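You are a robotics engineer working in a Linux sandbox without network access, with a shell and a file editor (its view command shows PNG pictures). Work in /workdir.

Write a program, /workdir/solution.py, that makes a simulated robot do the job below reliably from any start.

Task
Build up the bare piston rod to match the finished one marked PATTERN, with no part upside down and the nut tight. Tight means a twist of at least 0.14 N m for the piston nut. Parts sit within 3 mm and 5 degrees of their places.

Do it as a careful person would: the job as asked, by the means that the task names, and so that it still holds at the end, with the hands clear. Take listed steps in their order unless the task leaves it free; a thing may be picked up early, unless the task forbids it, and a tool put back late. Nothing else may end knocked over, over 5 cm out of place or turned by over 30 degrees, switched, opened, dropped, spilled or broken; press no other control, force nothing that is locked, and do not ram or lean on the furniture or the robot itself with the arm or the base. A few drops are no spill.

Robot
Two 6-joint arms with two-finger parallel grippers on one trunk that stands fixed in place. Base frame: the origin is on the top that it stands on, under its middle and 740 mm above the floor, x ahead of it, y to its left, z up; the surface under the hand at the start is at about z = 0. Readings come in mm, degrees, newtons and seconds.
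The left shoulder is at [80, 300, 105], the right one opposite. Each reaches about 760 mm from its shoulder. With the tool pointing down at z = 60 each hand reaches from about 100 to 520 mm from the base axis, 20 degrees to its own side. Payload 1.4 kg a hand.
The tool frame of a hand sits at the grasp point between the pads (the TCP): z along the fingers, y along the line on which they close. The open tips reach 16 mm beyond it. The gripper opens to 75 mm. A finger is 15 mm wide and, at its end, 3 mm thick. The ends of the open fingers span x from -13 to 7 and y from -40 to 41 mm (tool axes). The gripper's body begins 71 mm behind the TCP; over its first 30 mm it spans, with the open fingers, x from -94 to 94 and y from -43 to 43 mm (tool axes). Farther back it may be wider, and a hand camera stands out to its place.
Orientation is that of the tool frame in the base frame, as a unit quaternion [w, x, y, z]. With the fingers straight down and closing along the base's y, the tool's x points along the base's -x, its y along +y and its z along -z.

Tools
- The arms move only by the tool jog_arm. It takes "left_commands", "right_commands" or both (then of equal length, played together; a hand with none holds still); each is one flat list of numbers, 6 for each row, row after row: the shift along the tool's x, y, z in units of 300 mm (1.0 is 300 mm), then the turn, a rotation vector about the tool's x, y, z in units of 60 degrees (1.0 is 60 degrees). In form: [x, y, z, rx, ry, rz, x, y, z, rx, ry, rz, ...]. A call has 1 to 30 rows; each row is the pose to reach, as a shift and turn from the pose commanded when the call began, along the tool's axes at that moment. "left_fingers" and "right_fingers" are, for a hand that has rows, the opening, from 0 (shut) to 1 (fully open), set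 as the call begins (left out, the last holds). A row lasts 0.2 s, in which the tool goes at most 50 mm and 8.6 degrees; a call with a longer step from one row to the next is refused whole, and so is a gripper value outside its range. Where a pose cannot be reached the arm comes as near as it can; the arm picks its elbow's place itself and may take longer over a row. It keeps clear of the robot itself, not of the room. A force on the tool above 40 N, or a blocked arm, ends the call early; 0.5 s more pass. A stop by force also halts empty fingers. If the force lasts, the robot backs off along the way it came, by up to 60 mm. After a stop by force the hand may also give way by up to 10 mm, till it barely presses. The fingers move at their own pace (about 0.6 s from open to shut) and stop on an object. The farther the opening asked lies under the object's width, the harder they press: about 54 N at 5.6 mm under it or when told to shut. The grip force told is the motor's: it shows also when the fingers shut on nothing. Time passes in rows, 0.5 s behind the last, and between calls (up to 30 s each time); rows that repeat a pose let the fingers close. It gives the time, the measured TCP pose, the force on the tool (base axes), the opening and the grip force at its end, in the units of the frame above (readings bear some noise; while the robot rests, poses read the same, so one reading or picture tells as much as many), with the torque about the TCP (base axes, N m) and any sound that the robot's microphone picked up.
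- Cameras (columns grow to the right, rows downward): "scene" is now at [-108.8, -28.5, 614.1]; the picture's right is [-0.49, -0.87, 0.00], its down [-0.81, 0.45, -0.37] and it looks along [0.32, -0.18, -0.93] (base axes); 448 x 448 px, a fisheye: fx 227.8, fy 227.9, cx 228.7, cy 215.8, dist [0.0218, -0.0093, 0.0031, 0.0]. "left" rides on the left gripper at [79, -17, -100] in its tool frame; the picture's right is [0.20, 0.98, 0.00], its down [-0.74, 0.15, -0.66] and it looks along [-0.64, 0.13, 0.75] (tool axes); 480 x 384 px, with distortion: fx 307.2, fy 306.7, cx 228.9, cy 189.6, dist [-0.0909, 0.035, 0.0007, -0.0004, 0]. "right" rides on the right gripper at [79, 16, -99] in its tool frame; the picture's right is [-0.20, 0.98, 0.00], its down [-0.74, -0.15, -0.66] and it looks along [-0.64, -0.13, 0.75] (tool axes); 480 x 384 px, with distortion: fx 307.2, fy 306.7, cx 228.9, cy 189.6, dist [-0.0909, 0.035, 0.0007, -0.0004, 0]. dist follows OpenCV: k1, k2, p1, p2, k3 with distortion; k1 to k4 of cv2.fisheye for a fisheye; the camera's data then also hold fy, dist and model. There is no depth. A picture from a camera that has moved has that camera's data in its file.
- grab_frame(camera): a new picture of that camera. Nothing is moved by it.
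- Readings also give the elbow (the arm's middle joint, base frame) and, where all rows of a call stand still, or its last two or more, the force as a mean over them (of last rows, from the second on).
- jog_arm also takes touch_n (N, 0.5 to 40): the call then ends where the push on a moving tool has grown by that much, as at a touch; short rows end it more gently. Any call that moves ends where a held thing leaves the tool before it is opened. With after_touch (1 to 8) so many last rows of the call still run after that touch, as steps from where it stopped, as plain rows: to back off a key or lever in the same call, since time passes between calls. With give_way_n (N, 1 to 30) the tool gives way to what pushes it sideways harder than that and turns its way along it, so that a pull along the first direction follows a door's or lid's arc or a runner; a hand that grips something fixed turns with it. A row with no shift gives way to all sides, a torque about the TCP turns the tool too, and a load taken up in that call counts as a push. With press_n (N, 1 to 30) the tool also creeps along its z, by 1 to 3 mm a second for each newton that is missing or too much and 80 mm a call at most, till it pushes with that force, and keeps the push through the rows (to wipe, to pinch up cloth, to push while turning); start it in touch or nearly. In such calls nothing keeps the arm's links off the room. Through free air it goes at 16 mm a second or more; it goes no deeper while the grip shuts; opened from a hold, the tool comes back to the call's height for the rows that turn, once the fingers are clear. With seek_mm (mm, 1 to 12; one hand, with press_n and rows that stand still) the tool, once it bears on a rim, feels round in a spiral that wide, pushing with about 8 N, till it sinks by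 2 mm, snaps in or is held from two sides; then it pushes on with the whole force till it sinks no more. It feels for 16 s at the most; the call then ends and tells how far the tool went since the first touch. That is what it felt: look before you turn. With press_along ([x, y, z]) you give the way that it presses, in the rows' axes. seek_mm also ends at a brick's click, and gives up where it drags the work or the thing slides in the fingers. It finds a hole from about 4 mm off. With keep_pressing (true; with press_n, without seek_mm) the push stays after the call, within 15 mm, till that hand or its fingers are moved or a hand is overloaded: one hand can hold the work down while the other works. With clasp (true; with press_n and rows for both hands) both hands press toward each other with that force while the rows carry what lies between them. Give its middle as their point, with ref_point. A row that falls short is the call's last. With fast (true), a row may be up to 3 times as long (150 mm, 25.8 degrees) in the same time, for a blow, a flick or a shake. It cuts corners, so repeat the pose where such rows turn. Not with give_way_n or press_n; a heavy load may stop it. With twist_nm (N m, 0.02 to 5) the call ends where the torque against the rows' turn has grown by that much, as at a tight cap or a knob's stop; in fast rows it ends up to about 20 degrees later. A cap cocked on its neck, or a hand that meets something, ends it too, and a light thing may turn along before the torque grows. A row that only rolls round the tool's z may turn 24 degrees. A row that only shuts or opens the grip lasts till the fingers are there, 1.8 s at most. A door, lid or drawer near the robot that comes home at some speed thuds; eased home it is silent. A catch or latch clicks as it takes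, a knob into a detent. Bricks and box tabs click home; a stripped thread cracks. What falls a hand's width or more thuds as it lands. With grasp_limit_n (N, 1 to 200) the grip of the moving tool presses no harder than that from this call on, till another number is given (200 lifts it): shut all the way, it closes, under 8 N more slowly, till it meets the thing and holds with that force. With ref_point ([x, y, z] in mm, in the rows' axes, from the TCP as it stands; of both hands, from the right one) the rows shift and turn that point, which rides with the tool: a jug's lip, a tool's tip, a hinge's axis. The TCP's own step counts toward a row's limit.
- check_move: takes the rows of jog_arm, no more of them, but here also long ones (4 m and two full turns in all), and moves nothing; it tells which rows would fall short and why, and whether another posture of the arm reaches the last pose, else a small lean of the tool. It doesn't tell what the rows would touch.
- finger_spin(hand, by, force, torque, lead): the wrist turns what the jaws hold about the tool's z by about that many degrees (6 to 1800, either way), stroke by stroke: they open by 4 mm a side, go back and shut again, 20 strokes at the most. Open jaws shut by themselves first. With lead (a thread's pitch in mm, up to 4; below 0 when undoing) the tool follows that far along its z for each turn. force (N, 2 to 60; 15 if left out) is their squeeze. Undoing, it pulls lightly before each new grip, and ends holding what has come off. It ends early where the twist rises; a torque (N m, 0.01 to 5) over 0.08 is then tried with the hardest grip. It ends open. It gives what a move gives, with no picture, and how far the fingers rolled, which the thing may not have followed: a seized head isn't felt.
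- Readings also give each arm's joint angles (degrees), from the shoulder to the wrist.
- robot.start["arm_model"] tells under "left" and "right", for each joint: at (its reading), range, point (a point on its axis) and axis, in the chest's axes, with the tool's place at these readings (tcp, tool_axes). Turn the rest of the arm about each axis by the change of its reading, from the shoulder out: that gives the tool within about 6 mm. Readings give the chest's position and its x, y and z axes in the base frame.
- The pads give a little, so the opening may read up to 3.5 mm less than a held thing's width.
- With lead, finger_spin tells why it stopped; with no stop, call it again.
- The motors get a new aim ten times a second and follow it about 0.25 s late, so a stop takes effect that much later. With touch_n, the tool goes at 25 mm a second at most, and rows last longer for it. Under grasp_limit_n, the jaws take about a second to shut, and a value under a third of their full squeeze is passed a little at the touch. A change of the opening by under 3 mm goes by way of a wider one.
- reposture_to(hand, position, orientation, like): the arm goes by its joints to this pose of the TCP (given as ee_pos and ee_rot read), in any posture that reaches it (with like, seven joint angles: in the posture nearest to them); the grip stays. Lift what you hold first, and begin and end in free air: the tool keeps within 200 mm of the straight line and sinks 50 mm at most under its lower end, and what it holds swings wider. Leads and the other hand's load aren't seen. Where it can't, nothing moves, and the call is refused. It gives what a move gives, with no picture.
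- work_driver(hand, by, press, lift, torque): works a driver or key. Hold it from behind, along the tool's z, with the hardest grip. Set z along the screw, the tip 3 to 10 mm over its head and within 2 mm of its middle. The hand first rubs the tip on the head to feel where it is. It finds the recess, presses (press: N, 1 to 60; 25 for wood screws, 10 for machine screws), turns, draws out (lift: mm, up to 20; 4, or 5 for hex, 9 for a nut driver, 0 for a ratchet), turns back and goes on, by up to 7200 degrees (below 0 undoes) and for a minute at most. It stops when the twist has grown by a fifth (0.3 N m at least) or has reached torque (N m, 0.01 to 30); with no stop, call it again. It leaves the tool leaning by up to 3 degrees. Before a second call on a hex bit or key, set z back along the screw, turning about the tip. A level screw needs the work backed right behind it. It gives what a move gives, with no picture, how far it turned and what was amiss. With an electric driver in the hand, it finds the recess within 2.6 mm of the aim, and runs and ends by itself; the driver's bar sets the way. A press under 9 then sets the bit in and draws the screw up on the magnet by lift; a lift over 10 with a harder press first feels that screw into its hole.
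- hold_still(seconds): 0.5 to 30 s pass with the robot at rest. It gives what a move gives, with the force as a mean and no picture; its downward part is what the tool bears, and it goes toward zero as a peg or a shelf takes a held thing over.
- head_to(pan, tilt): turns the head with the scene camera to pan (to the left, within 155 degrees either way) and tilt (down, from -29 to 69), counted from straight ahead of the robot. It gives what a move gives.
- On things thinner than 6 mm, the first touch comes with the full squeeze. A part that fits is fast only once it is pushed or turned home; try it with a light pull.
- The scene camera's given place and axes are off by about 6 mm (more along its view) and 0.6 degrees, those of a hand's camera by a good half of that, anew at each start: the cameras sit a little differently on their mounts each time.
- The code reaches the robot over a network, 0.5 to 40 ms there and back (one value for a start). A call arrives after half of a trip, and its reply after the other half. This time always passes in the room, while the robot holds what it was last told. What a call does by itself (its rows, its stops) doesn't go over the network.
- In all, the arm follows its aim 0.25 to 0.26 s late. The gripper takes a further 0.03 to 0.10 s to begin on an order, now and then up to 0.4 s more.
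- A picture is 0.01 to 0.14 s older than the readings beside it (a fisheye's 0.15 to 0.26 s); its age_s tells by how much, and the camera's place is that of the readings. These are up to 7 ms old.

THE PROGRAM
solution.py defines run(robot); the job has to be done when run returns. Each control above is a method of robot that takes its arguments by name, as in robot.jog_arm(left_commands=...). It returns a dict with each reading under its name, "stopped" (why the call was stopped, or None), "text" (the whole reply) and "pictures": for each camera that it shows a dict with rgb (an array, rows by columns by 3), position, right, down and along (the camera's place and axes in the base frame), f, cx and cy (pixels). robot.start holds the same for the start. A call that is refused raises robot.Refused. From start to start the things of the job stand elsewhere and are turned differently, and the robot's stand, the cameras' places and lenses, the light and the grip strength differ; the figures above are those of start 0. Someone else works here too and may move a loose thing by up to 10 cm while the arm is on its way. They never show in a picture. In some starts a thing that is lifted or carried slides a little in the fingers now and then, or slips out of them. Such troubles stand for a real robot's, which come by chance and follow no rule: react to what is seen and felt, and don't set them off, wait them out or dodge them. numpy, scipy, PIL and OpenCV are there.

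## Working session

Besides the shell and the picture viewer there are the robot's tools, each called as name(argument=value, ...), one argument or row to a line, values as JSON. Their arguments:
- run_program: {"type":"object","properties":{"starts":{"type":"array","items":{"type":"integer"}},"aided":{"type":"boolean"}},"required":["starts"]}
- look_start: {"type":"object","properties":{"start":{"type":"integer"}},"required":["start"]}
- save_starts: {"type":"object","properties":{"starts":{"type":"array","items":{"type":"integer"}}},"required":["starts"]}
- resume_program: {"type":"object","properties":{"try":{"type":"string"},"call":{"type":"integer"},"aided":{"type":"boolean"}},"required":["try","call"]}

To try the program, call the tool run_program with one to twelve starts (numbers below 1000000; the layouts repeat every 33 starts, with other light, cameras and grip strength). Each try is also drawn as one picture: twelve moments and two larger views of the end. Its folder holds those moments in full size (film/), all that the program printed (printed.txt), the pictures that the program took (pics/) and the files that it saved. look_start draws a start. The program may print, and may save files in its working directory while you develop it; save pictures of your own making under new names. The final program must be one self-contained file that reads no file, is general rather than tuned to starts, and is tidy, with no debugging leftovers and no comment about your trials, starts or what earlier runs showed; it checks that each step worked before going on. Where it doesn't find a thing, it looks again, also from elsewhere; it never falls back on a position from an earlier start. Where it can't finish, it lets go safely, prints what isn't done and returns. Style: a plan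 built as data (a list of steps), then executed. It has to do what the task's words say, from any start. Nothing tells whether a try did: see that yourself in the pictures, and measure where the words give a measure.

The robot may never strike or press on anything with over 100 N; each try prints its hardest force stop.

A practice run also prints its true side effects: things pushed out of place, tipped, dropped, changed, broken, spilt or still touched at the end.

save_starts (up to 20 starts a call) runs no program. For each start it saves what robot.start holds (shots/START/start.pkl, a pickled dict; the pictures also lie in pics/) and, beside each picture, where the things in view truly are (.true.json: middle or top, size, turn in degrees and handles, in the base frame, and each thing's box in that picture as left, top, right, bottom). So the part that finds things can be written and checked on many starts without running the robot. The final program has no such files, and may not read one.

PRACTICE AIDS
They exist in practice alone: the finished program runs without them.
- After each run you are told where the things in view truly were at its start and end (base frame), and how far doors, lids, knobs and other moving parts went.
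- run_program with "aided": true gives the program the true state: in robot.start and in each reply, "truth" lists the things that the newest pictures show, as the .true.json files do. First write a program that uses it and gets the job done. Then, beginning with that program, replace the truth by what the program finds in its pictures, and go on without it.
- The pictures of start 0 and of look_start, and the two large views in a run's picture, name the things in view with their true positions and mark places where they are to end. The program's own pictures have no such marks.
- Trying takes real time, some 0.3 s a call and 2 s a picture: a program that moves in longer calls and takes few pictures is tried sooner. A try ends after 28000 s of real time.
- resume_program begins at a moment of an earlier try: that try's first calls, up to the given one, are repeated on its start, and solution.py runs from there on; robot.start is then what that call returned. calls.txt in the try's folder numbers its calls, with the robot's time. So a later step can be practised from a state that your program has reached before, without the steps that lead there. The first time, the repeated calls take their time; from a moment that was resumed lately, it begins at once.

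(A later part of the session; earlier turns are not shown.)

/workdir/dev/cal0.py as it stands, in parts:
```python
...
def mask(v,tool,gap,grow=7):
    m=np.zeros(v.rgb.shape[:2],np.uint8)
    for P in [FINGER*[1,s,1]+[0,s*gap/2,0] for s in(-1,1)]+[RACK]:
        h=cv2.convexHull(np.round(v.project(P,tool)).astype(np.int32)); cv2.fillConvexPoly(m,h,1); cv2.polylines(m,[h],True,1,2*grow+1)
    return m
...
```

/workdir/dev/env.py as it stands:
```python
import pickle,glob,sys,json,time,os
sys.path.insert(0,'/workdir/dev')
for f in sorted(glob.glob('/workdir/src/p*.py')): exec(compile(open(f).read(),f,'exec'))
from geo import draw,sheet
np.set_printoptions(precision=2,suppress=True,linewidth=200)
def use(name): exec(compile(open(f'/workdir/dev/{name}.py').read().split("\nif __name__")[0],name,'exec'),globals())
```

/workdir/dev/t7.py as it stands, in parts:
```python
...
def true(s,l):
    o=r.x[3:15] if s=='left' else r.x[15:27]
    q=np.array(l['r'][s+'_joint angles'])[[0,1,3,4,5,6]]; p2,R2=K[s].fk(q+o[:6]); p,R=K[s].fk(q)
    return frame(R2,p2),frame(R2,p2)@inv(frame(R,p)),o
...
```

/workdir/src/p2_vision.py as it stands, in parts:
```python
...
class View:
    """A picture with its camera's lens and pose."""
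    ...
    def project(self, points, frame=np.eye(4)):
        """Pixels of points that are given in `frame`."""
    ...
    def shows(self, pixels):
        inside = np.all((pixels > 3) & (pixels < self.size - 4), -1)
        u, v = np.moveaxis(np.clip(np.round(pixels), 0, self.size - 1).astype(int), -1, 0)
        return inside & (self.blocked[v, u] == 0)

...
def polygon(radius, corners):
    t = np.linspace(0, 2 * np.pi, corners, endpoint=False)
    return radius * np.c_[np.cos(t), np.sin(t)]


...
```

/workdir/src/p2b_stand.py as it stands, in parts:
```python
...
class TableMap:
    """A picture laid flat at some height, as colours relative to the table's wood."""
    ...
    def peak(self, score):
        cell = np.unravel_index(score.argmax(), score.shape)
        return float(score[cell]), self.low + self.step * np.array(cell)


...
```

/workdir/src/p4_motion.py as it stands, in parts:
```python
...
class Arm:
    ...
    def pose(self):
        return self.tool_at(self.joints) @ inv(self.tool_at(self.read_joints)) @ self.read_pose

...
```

View /workdir/dev/m.png

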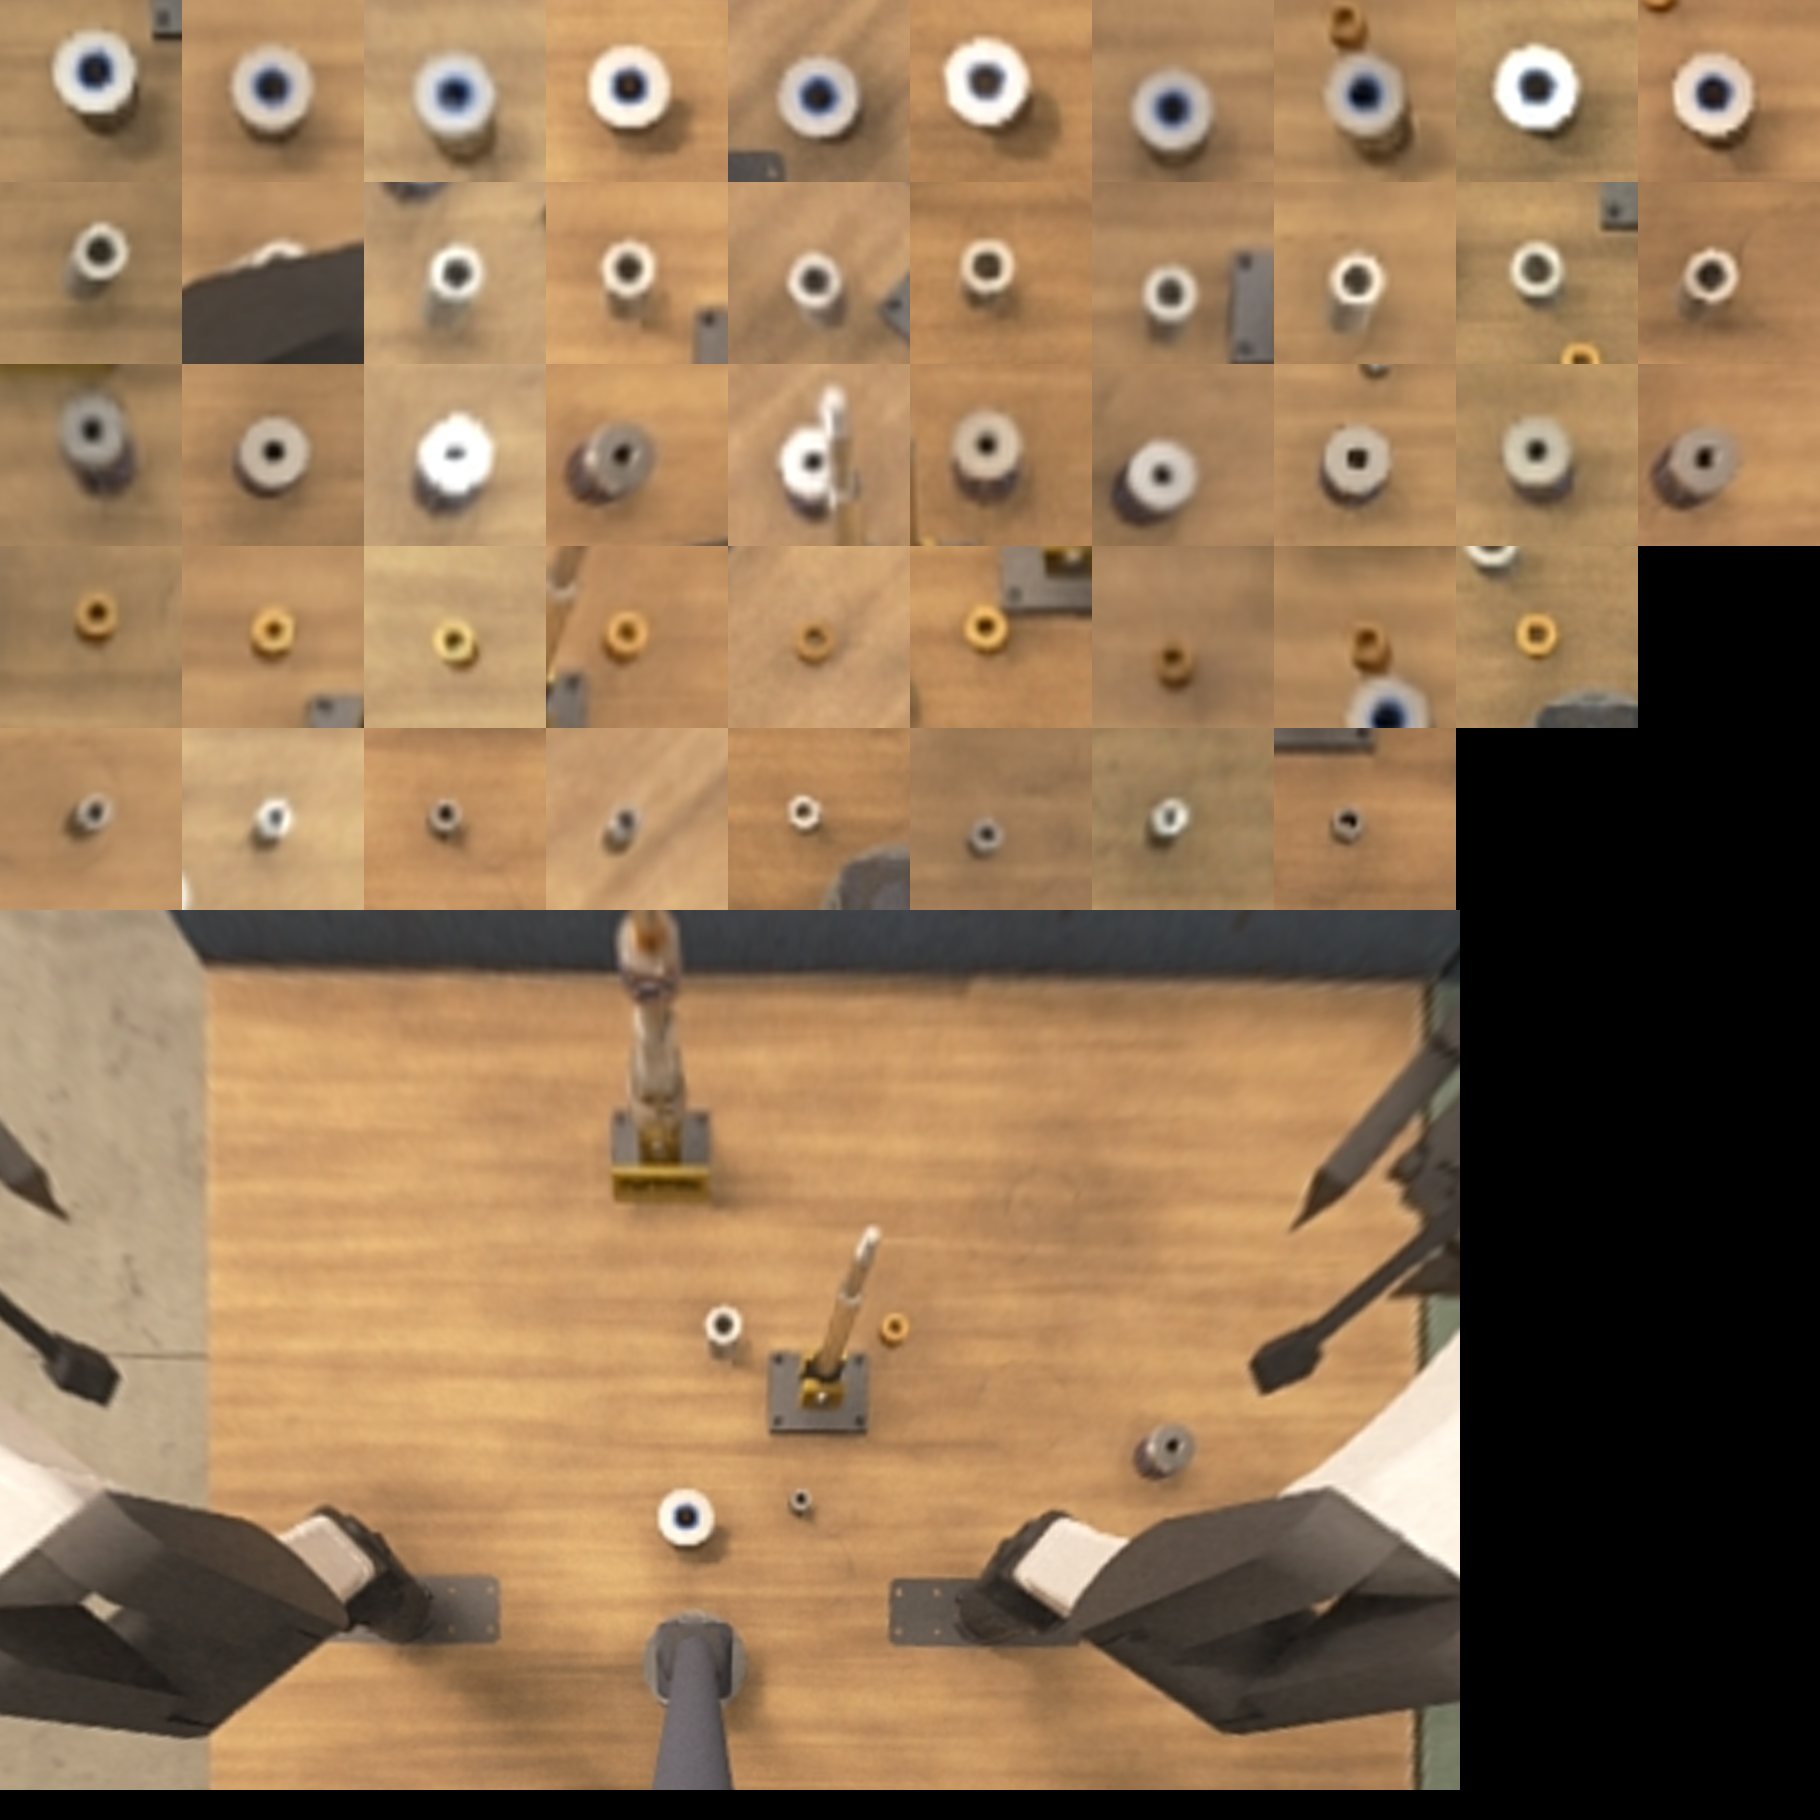

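```bash
cd /workdir && cat > dev/t22.py <<'EOF'
exec(open('/workdir/dev/env.py').read()); use('cal0')
PARTS={'cylinder gland':(27,36,12.5,1),'stop tube':(17,30,10.6,1),'banded piston':(23,26,7,1),'cushion ring':(13,12,6.9,-1),'piston nut':(10.2,18,5.9,1)}
def votes(m,layer,radius,soft):
    gx,gy=np.gradient(cv2.GaussianBlur(layer.astype(np.float32),(0,0),0.7),m.step); size=np.hypot(gx,gy)+soft
    o=np.arange(-round((radius+4)/m.step),round((radius+4)/m.step)+1)*m.step; x,y=np.meshgrid(o,o,indexing='ij'); r=np.hypot(x,y)+1e-6
    k=np.exp(-((r-radius)/1.5)**2); k=k/k.sum()/r
    return cv2.filter2D(gx/size*m.shown,-1,(k*x).astype(np.float32))+cv2.filter2D(gy/size*m.shown,-1,(k*y).astype(np.float32))
def scores(v,n):
    R,h,b,sg=PARTS[n]; m=TableMap(v,h,(-120,-700),(640,520))
    return m,np.sqrt(np.clip(-sg*votes(m,m.grey,R,.02),0,1)*np.clip(votes(m,m.light,b,.02),0,1))
def test(items):
    res={n:[] for n in PARTS}
    for name,v,truth in items:
        for n in PARTS:
            m,s=scores(v,n); t=[t for t in truth if t['name']==n]
            if not t: continue
            c=np.array(t[0]['centre'][:2]); 
            if not v.shows(v.project(np.r_[c,PARTS[n][1]]+np.c_[polygon(PARTS[n][0]+12,8),np.zeros(8)])).all() or np.linalg.norm(v.pose[:3,3]-t[0]['centre'])>(900 if v.fisheye else 420): continue
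            x,y=np.meshgrid(*(m.low[i]+m.step*np.arange(s.shape[i]) for i in(0,1)),indexing='ij'); near=np.hypot(x-c[0],y-c[1])<35
            res[n].append((s[near].max(),s[~near].max(),name,m.peak(s*~near)[1]))
    for n,r in res.items():
        a=np.array([x[:2] for x in r]); print(n,len(r),'true',np.percentile(a[:,0],[0,10,50]),'false',np.percentile(a[:,1],[50,90,100]),[(x[2],round(float(x[0]),2),round(float(x[1]),2)) for x in r if x[0]<x[1]+.03][:8])
items=[]
for k in range(33):
    st=pickle.load(open(f'shots/{k}/start.pkl','rb')); tf=glob.glob(f'shots/{k}/pics/*scene.true.json')
    tr=json.load(open(tf[0])) if tf else []
    if isinstance(tr,dict): tr=tr.get('things',tr.get('truth',[]))
    items.append((k,View(st['pictures']['scene']),tr))
for f in sorted(glob.glob('runs/008*/log.pkl')):
    l=pickle.load(open(f,'rb'))['log'][1]; items.append((f[14:-8]+'p',View(l['pic']),l['truth']))
t=time.time(); test(items); print(time.time()-t)
def hand():
    for o in pickle.load(open('dev/views.pkl','rb'))[::2]:
        if o['truth']:
            v=View(o['pic'],o['tool']@o['M']); v.blocked=mask(v,o['tool'],75,7); yield (o['f'][14:-8]+':'+str(o['i']),v,o['truth'])
test(hand())
EOF
python3 dev/t22.py
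```

```text
cylinder gland 38 true [0.74 0.8  0.83] false [0.45 0.5  0.53] []
stop tube 38 true [0.31 0.73 0.78] false [0.7  0.76 0.77] [(4, 0.73, 0.75), (5, 0.78, 0.77), (13, 0.75, 0.72), (18, 0.74, 0.75), (19, 0.76, 0.76), (26, 0.76, 0.74), (27, 0.76, 0.74), ('18p', 0.31, 0.76)]
banded piston 37 true [0.16 0.68 0.79] false [0.73 0.77 0.79] [(2, 0.76, 0.79), (9, 0.76, 0.73), (15, 0.77, 0.76), (19, 0.16, 0.72), (21, 0.2, 0.71), (23, 0.52, 0.72), (32, 0.77, 0.75), ('2p', 0.71, 0.79)]
cushion ring 36 true [0.24 0.31 0.46] false [0.63 0.66 0.7 ] [(1, 0.3, 0.59), (2, 0.29, 0.59), (3, 0.44, 0.6), (4, 0.47, 0.66), (5, 0.36, 0.65), (7, 0.54, 0.63), (8, 0.32, 0.59), (9, 0.51, 0.66)]
piston nut 30 true [0.61 0.66 0.74] false [0.55 0.59 0.61] []
15.192250490188599
cylinder gland 20 true [0.25 0.61 0.78] false [0.33 0.39 0.48] [('31:27', 0.25, 0.45), ('5:22', 0.4, 0.37)]
stop tube 51 true [0.18 0.77 0.84] false [0.49 0.75 0.78] [('21:20', 0.18, 0.73), ('21:26', 0.49, 0.77), ('23:35', 0.32, 0.61), ('28:30', 0.75, 0.76), ('31:25', 0.46, 0.48), ('5:16', 0.8, 0.78)]
banded piston 47 true [0.24 0.71 0.81] false [0.51 0.65 0.68] [('24:18', 0.24, 0.52)]
cushion ring 48 true [0.16 0.25 0.52] false [0.47 0.54 0.6 ] [('12:2', 0.49, 0.56), ('12:6', 0.29, 0.44), ('12:16', 0.49, 0.55), ('12:24', 0.34, 0.5), ('12:26', 0.21, 0.48), ('12:28', 0.24, 0.46), ('12:30', 0.47, 0.47), ('12:34', 0.46, 0.56)]
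piston nut 29 true [0.72 0.79 0.83] false [0.57 0.63 0.65] []
```

```bash
cd /workdir && ls . src dev runs && cat src/p1_geometry.py src/p2_vision.py
```

```text
.:
dev
pics
runs
shots
solution.py
src
start0

dev:
cal.pkl
cal0.py
cal1.pkl
cal1.py
cal2.py
cal3.pkl
cal3.py
cal4.py
cal5.py
collect1.py
collect2.py
env.py
geo.py
kin.py
lib0.py
m.png
mont.py
partobs.pkl
poses6.pkl
poses6b.pkl
stands.pkl
t1.py
t10.py
t11.py
t12.py
t13.py
t14.py
t15.py
t16.py
t17.py
t18.py
t19.py
t2.py
t20.pkl
t20.py
t21.py
t22.py
t3.py
t4.py
t5.py
t6.py
t7.py
t8.py
t9.py
views.pkl
z.png

runs:
001_start0
004_start1
005_start1
006_start1
007_start0
007_start6
008_start12
008_start18
008_start2
008_start21
008_start23
008_start24
008_start27
008_start28
008_start31
008_start5
009_start1
009_start10
009_start11
009_start13
009_start14
009_start15
009_start2
009_start3
009_start4
009_start5
009_start8
009_start9

src:
p1_geometry.py
p2_vision.py
p2b_stand.py
p3_arm.py
p4_motion.py
"""Build up the bare piston rod to match the one marked PATTERN.

Lengths are in mm and angles in degrees. A pose is a 4 x 4 matrix in the base
frame. The arms' readings are some degrees off, so each arm is first calibrated
on the rod's stand, and all poses here are true ones unless they are named read.
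"""
import itertools
from dataclasses import dataclass, field

import cv2
import numpy as np
from scipy.optimize import least_squares
from scipy.sparse.csgraph import dijkstra
from scipy.spatial.transform import Rotation

UP = np.array([0.0, 0.0, 1.0])
SIDES = ("left", "right")


class Trouble(Exception):
    """A step did not work out; it may be tried again."""


# ------------------------------------------------------------------ geometry

def unit(v):
    v = np.asarray(v, float)
    return v / np.maximum(np.linalg.norm(v, axis=-1, keepdims=True), 1e-12)


def angle(a, b):
    return float(np.degrees(np.arccos(np.clip(unit(a) @ unit(b), -1, 1))))


def wrap(a, period=360.0):
    return (a + period / 2) % period - period / 2


def shift(x=0.0, y=0.0, z=0.0):
    """Translations; the arguments may be arrays."""
    x, y, z = np.broadcast_arrays(x, y, z)
    T = np.tile(np.eye(4), x.shape + (1, 1))
    T[..., 0, 3], T[..., 1, 3], T[..., 2, 3] = x, y, z
    return T


def turn(axis, degrees):
    """Rotations about "x", "y" or "z"; the angle may be an array."""
    a = np.radians(np.asarray(degrees, float))
    i, j = {"x": (1, 2), "y": (2, 0), "z": (0, 1)}[axis]
    T = np.tile(np.eye(4), a.shape + (1, 1))
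    T[..., i, i] = T[..., j, j] = np.cos(a)
    T[..., j, i], T[..., i, j] = np.sin(a), -np.sin(a)
    return T


def inv(T):
    return np.linalg.inv(T)


def apply(T, points):
    return np.asarray(points, float) @ T[:3, :3].T + T[:3, 3]


def to_pose(x):
    """The pose of a shift and a rotation vector."""
    T = shift(*x[:3])
    T[:3, :3] = Rotation.from_rotvec(x[3:6], degrees=True).as_matrix()
    return T


def to_vector(T):
    return np.concatenate([T[..., :3, 3], Rotation.from_matrix(T[..., :3, :3]).as_rotvec(degrees=True)], -1)


def swing(a, b):
    """The least rotation that takes direction a to direction b."""
    return to_pose(np.r_[0, 0, 0, unit(np.cross(a, b) + 1e-9 * np.cross(a, [0.6, 0.8, 0])) * angle(a, b)])


def heading(T):
    return float(np.degrees(np.arctan2(T[1, 0], T[0, 0])))


def aim(azimuth, pitch):
    """A hand that closes level and points `pitch` ahead of straight down, its camera underneath."""
    return turn("z", azimuth) @ turn("y", 180.0 - np.asarray(pitch))


def line_of(a, b, step=8.0):
    """Poses on the straight way from a to b, without a."""
    x = to_vector(inv(a) @ b)
    n = max(1, int(np.ceil(max(np.linalg.norm(x[:3]), 2 * np.linalg.norm(x[3:])) / step)))
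    return np.array([a @ to_pose(x * (k + 1) / n) for k in range(n)])


# ------------------------------------------------------- cameras and outlines

class View:
    """A picture with its camera's lens and pose."""

    def __init__(self, picture, pose=None):
        self.rgb = np.ascontiguousarray(picture["rgb"])
        self.size = np.array(self.rgb.shape[1::-1])
        self.given_pose = shift(*picture["position"])
        axes = np.array([picture["right"], picture["down"], picture["along"]]).T
        self.given_pose[:3, :3] = Rotation.from_matrix(axes).as_matrix()
        self.pose = self.given_pose if pose is None else pose
        self.focal = np.array([picture["f"], picture["fy"]])
        self.centre = np.array([picture["cx"], picture["cy"]])
        self.k = np.array(picture["dist"], float)
        self.fisheye = picture["model"] == "fisheye"
        self.blocked = np.zeros(self.rgb.shape[:2], np.uint8)
        smooth = cv2.GaussianBlur(self.rgb.astype(np.float32), (0, 0), 0.6)
        r, g, b = cv2.split(smooth)
        opponent = np.dstack([(r + g + b) / 3, r - b, g - (r + b) / 2])
        self.gradient = [cv2.Sobel(opponent, cv2.CV_32F, i, 1 - i, scale=1 / 8) for i in (1, 0)]
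        self._strokes = None

    def project(self, points, frame=np.eye(4)):
        """Pixels of points that are given in `frame`."""
        x, y, z = np.moveaxis(apply(inv(self.pose) @ frame, points), -1, 0)
        k = self.k
        if self.fisheye:
            r = np.maximum(np.hypot(x, y), 1e-9)
            t = np.arctan2(r, z)
            gain = t * np.polyval([k[3], k[2], k[1], k[0], 1], t * t) / r
            return np.stack([x * gain, y * gain], -1) * self.focal + self.centre
        x, y = (np.clip(c / np.maximum(z, 1e-3), -3, 3) for c in (x, y))
        r2 = x * x + y * y
        gain = np.polyval([k[4], k[1], k[0], 1], r2)
        return np.stack([x * gain + 2 * k[2] * x * y + k[3] * (r2 + 2 * x * x),
                         y * gain + 2 * k[3] * x * y + k[2] * (r2 + 2 * y * y)], -1) * self.focal + self.centre

    def rays(self, pixels):
        """Directions, in the base frame, in which these pixels look."""
        matrix = np.array([[self.focal[0], 0, self.centre[0]], [0, self.focal[1], self.centre[1]], [0, 0, 1]])
        undistort = cv2.fisheye.undistortPoints if self.fisheye else cv2.undistortPoints
        flat = undistort(np.reshape(pixels, (-1, 1, 2)).astype(float), matrix, self.k).reshape(-1, 2)
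        return unit(np.c_[flat, np.ones(len(flat))]) @ self.pose[:3, :3].T

    def at_height(self, pixels, z):
        rays = self.rays(pixels)
        return self.pose[:3, 3] + rays * (z - self.pose[2, 3]) / np.minimum(rays[:, 2:], -1e-3)

    def shows(self, pixels):
        inside = np.all((pixels > 3) & (pixels < self.size - 4), -1)
        u, v = np.moveaxis(np.clip(np.round(pixels), 0, self.size - 1).astype(int), -1, 0)
        return inside & (self.blocked[v, u] == 0)

    def strokes(self):
        """For each of eight directions, how much each pixel looks like an edge across it."""
        if self._strokes is None:
            gx, gy = self.gradient
            maps = []
            for a in np.arange(8) * np.pi / 8:
                across = np.linalg.norm(gx * np.cos(a) + gy * np.sin(a), axis=2)
                along = np.linalg.norm(gy * np.cos(a) - gx * np.sin(a), axis=2)
                edge = np.clip((across - 1.2 * along) / 12, 0, 1).astype(np.float32)
                maps.append(cv2.GaussianBlur(edge, (0, 0), 1.2) - 0.7 * cv2.GaussianBlur(edge, (0, 0), 5))
            self._strokes = np.array(maps) * (self.blocked == 0)
        return self._strokes


def sample(image, pixels, how=cv2.INTER_CUBIC):
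    grid = pixels.reshape(len(pixels), -1, 2).astype(np.float32)
    return cv2.remap(image, grid[..., 0], grid[..., 1], how).reshape(pixels.shape[:-1] + image.shape[2:])


def polygon(radius, corners):
    t = np.linspace(0, 2 * np.pi, corners, endpoint=False)
    return radius * np.c_[np.cos(t), np.sin(t)]


class Shape:
    """Upright prisms and cylinders, with points along the edges that a camera sees on them."""

    def __init__(self, step):
        self.step = step
        self.points, self.tangents = np.zeros((0, 3)), np.zeros((0, 3))
        self.solids, self.barrels = [], []

    def _add(self, points, tangents):
        self.points = np.r_[self.points, points]
        self.tangents = np.r_[self.tangents, np.broadcast_to(tangents, points.shape)]
        return self

    def _spaced(self, a, b):
        n = max(2, round(float(np.linalg.norm(np.subtract(b, a))) / self.step))
        return np.linspace(a, b, n + 1)[1:-1]

    def line(self, a, b):
        return self._add(self._spaced(a, b), unit(np.subtract(b, a)))

    def circle(self, radius, z, x=0.0, y=0.0):
        ring = polygon(1, max(10, round(2 * np.pi * radius / self.step)))
        return self._add(np.c_[radius * ring, 0 * ring[:, 0]] + [x, y, z], np.c_[-ring[:, 1], ring[:, 0], 0 * ring[:, 0]])

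    def solid(self, outline, z0, z1):
        outline = np.array(outline, float)
        side = np.roll(outline, -1, 0) - outline
        normals = unit(np.c_[side[:, 1], -side[:, 0], 0 * side[:, 0]])
        self.solids.append((np.r_[normals, [UP, -UP]], np.r_[(normals[:, :2] * outline).sum(1), z1, -z0]))
        return self

    def prism(self, outline, z0, z1):
        for a, b in zip(outline, np.roll(outline, -1, 0)):
            self.line([*a, z0], [*b, z0]).line([*a, z1], [*b, z1]).line([*a, z0], [*a, z1])
        return self.solid(outline, z0, z1)

    def box(self, x0, x1, y0, y1, z0, z1):
        return self.prism([(x0, y0), (x1, y0), (x1, y1), (x0, y1)], z0, z1)

    def cylinder(self, radius, z0, z1, rims=(True, True)):
        for z in itertools.compress((z0, z1), rims):
            self.circle(radius, z)
        self.barrels.append((radius, self._spaced(z0, z1)))
        return self.solid(polygon(radius, 24), z0, z1)

    def hides(self, eye, points, margin=0.25):
        hidden = np.zeros(len(points), bool)
        for normals, limits in self.solids:
            rate = (points - eye) @ normals.T
            t = (limits - margin - normals @ eye) / np.where(np.abs(rate) < 1e-9, 1e-9, rate)
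            hidden |= np.where(rate < 0, t, 0).max(1).clip(0) < np.where(rate >= 0, t, 1).min(1).clip(None, 1)
        return hidden

    def edges(self, eye):
        points, tangents = [self.points], [self.tangents]
        for radius, heights in self.barrels:
            half = np.arccos(min(radius / max(np.hypot(*eye[:2]), 1e-6), 1))
            for a in np.arctan2(eye[1], eye[0]) + np.array([-half, half]):
                points.append(np.outer(heights, UP) + [radius * np.cos(a), radius * np.sin(a), 0])
                tangents.append(np.tile(UP, (len(heights), 1)))
        points, tangents = np.vstack(points), np.vstack(tangents)
        seen = ~self.hides(eye, points)
        return points[seen], tangents[seen]


def outline_in(view, shape, pose, screens=()):
    """The shape's visible edge points, their pixels and the edges' normals in the picture."""
    eye = view.pose[:3, 3]
    points, tangents = shape.edges(apply(inv(pose), eye))
    for screen, where in screens:
        seen = ~screen.hides(apply(inv(where), eye), apply(inv(where) @ pose, points), margin=-0.7)
        points, tangents = points[seen], tangents[seen]
    pixels = view.project(points, pose)
    along = unit(view.project(points + 0.1 * tangents, pose) - pixels)
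    return points, pixels, np.c_[-along[:, 1], along[:, 0]]


def nearest_edges(view, pixels, normals, reach):
    """How far along each normal the likeliest edge lies, and how distinct it is (0 to 1)."""
    steps = np.arange(-reach - 0.25, reach + 0.26, 0.25)
    along = np.c_[normals[:, 1], -normals[:, 0]]
    grid = (pixels[:, None, None] + steps[:, None, None] * normals[:, None, None]
            + np.array([-1.0, 0, 1])[:, None] * along[:, None, None])
    gx, gy = (sample(g, grid).mean(2) for g in view.gradient)
    strength, skew = (np.linalg.norm(gx * d[:, 0, None, None] + gy * d[:, 1, None, None], axis=2) for d in (normals, along))
    before, here, after = strength[:, :-2], strength[:, 1:-1], strength[:, 2:]
    peak = (here >= before) & (here > after) & (skew[:, 1:-1] < 0.6 * here)
    score = peak * np.minimum(here, 25) * np.exp(-(steps[1:-1] / reach) ** 2)
    best = np.arange(len(pixels)), score.argmax(1)
    a, b, c = before[best], here[best], after[best]
    offsets = steps[1:-1][best[1]] + 0.25 * np.clip(0.5 * (a - c) / np.minimum(a - 2 * b + c, -1e-6), -1, 1)
    return offsets, np.clip((b - 1.5) / 6, 0, 1) * (score[best] > 0)


def best_shift(view, pixels, normals, reach):
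    """The shift in the picture that lays an outline best on its edges, and the score."""
    maps = np.pad(view.strokes(), ((0, 0), (2 * reach,) * 2, (2 * reach,) * 2))
    directions = np.round(np.arctan2(normals[:, 1], normals[:, 0]) * 8 / np.pi).astype(int) % 8
    total = np.zeros((2 * reach + 1,) * 2, np.float32)
    for (u, v), d in zip(np.round(pixels).astype(int) + reach, directions):
        if 0 <= u < view.size[0] + 2 * reach and 0 <= v < view.size[1] + 2 * reach:
            total += maps[d, v:v + 2 * reach + 1, u:u + 2 * reach + 1]
    row, column = np.unravel_index(total.argmax(), total.shape)
    return np.array([column, row], float) - reach, float(total.max()) / max(len(pixels), 1)


@dataclass
class Fit:
    pose: np.ndarray
    quality: float = 0.0                # share of the visible outline that lies on an edge
    seen: float = 0.0                   # share of the outline that the pictures could show
    covariance: np.ndarray = None       # of the pose, in the shape's own frame


def fit_edges(views, shape, pose, spread, reaches=(4, 3, 2, 1.5, 1.5), screens=(), prior=None):
    """Refine a pose on the pictures' edges; `spread` is how far it may lie from `prior`, per axis."""
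    prior = pose if prior is None else prior
    stiffness = np.diag(np.array(spread, float) ** -2)
    nudges = [to_pose(0.01 * e) for e in np.eye(6)]
    for reach in reaches:
        slopes, offsets, weights, count = [], [], [], 0
        for view in views:
            points, pixels, normals = outline_in(view, shape, pose, screens)
            count += len(points)
            shown = view.shows(pixels)
            if shown.any():
                points, pixels, normals = points[shown], pixels[shown], normals[shown]
                slopes.append(np.stack([((view.project(points, pose @ n) - pixels) * normals).sum(1) / 0.01
                                        for n in nudges], 1))
                found = nearest_edges(view, pixels, normals, reach)
                offsets.append(found[0])
                weights.append(found[1])
        if not slopes:
            return Fit(pose)
        J, offsets, weights = np.vstack(slopes), np.concatenate(offsets), np.concatenate(weights)
        x, pull = np.zeros(6), stiffness @ to_vector(inv(pose) @ prior)
        for scale in (reach, reach / 2, reach / 3):
            w = weights / (1 + ((offsets - J @ x) / scale) ** 2) ** 2
            information = J.T @ (J * w[:, None]) + stiffness
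            x = np.linalg.solve(information, J.T @ (w * offsets) + pull)
        pose = pose @ to_pose(x)
    quality = float(np.mean(weights * (np.abs(offsets - J @ x) < 0.8)))
    return Fit(pose, quality, len(weights) / count, inv(information))


def about(point, rotation):
    return shift(*point) @ rotation @ shift(*np.negative(point))
```

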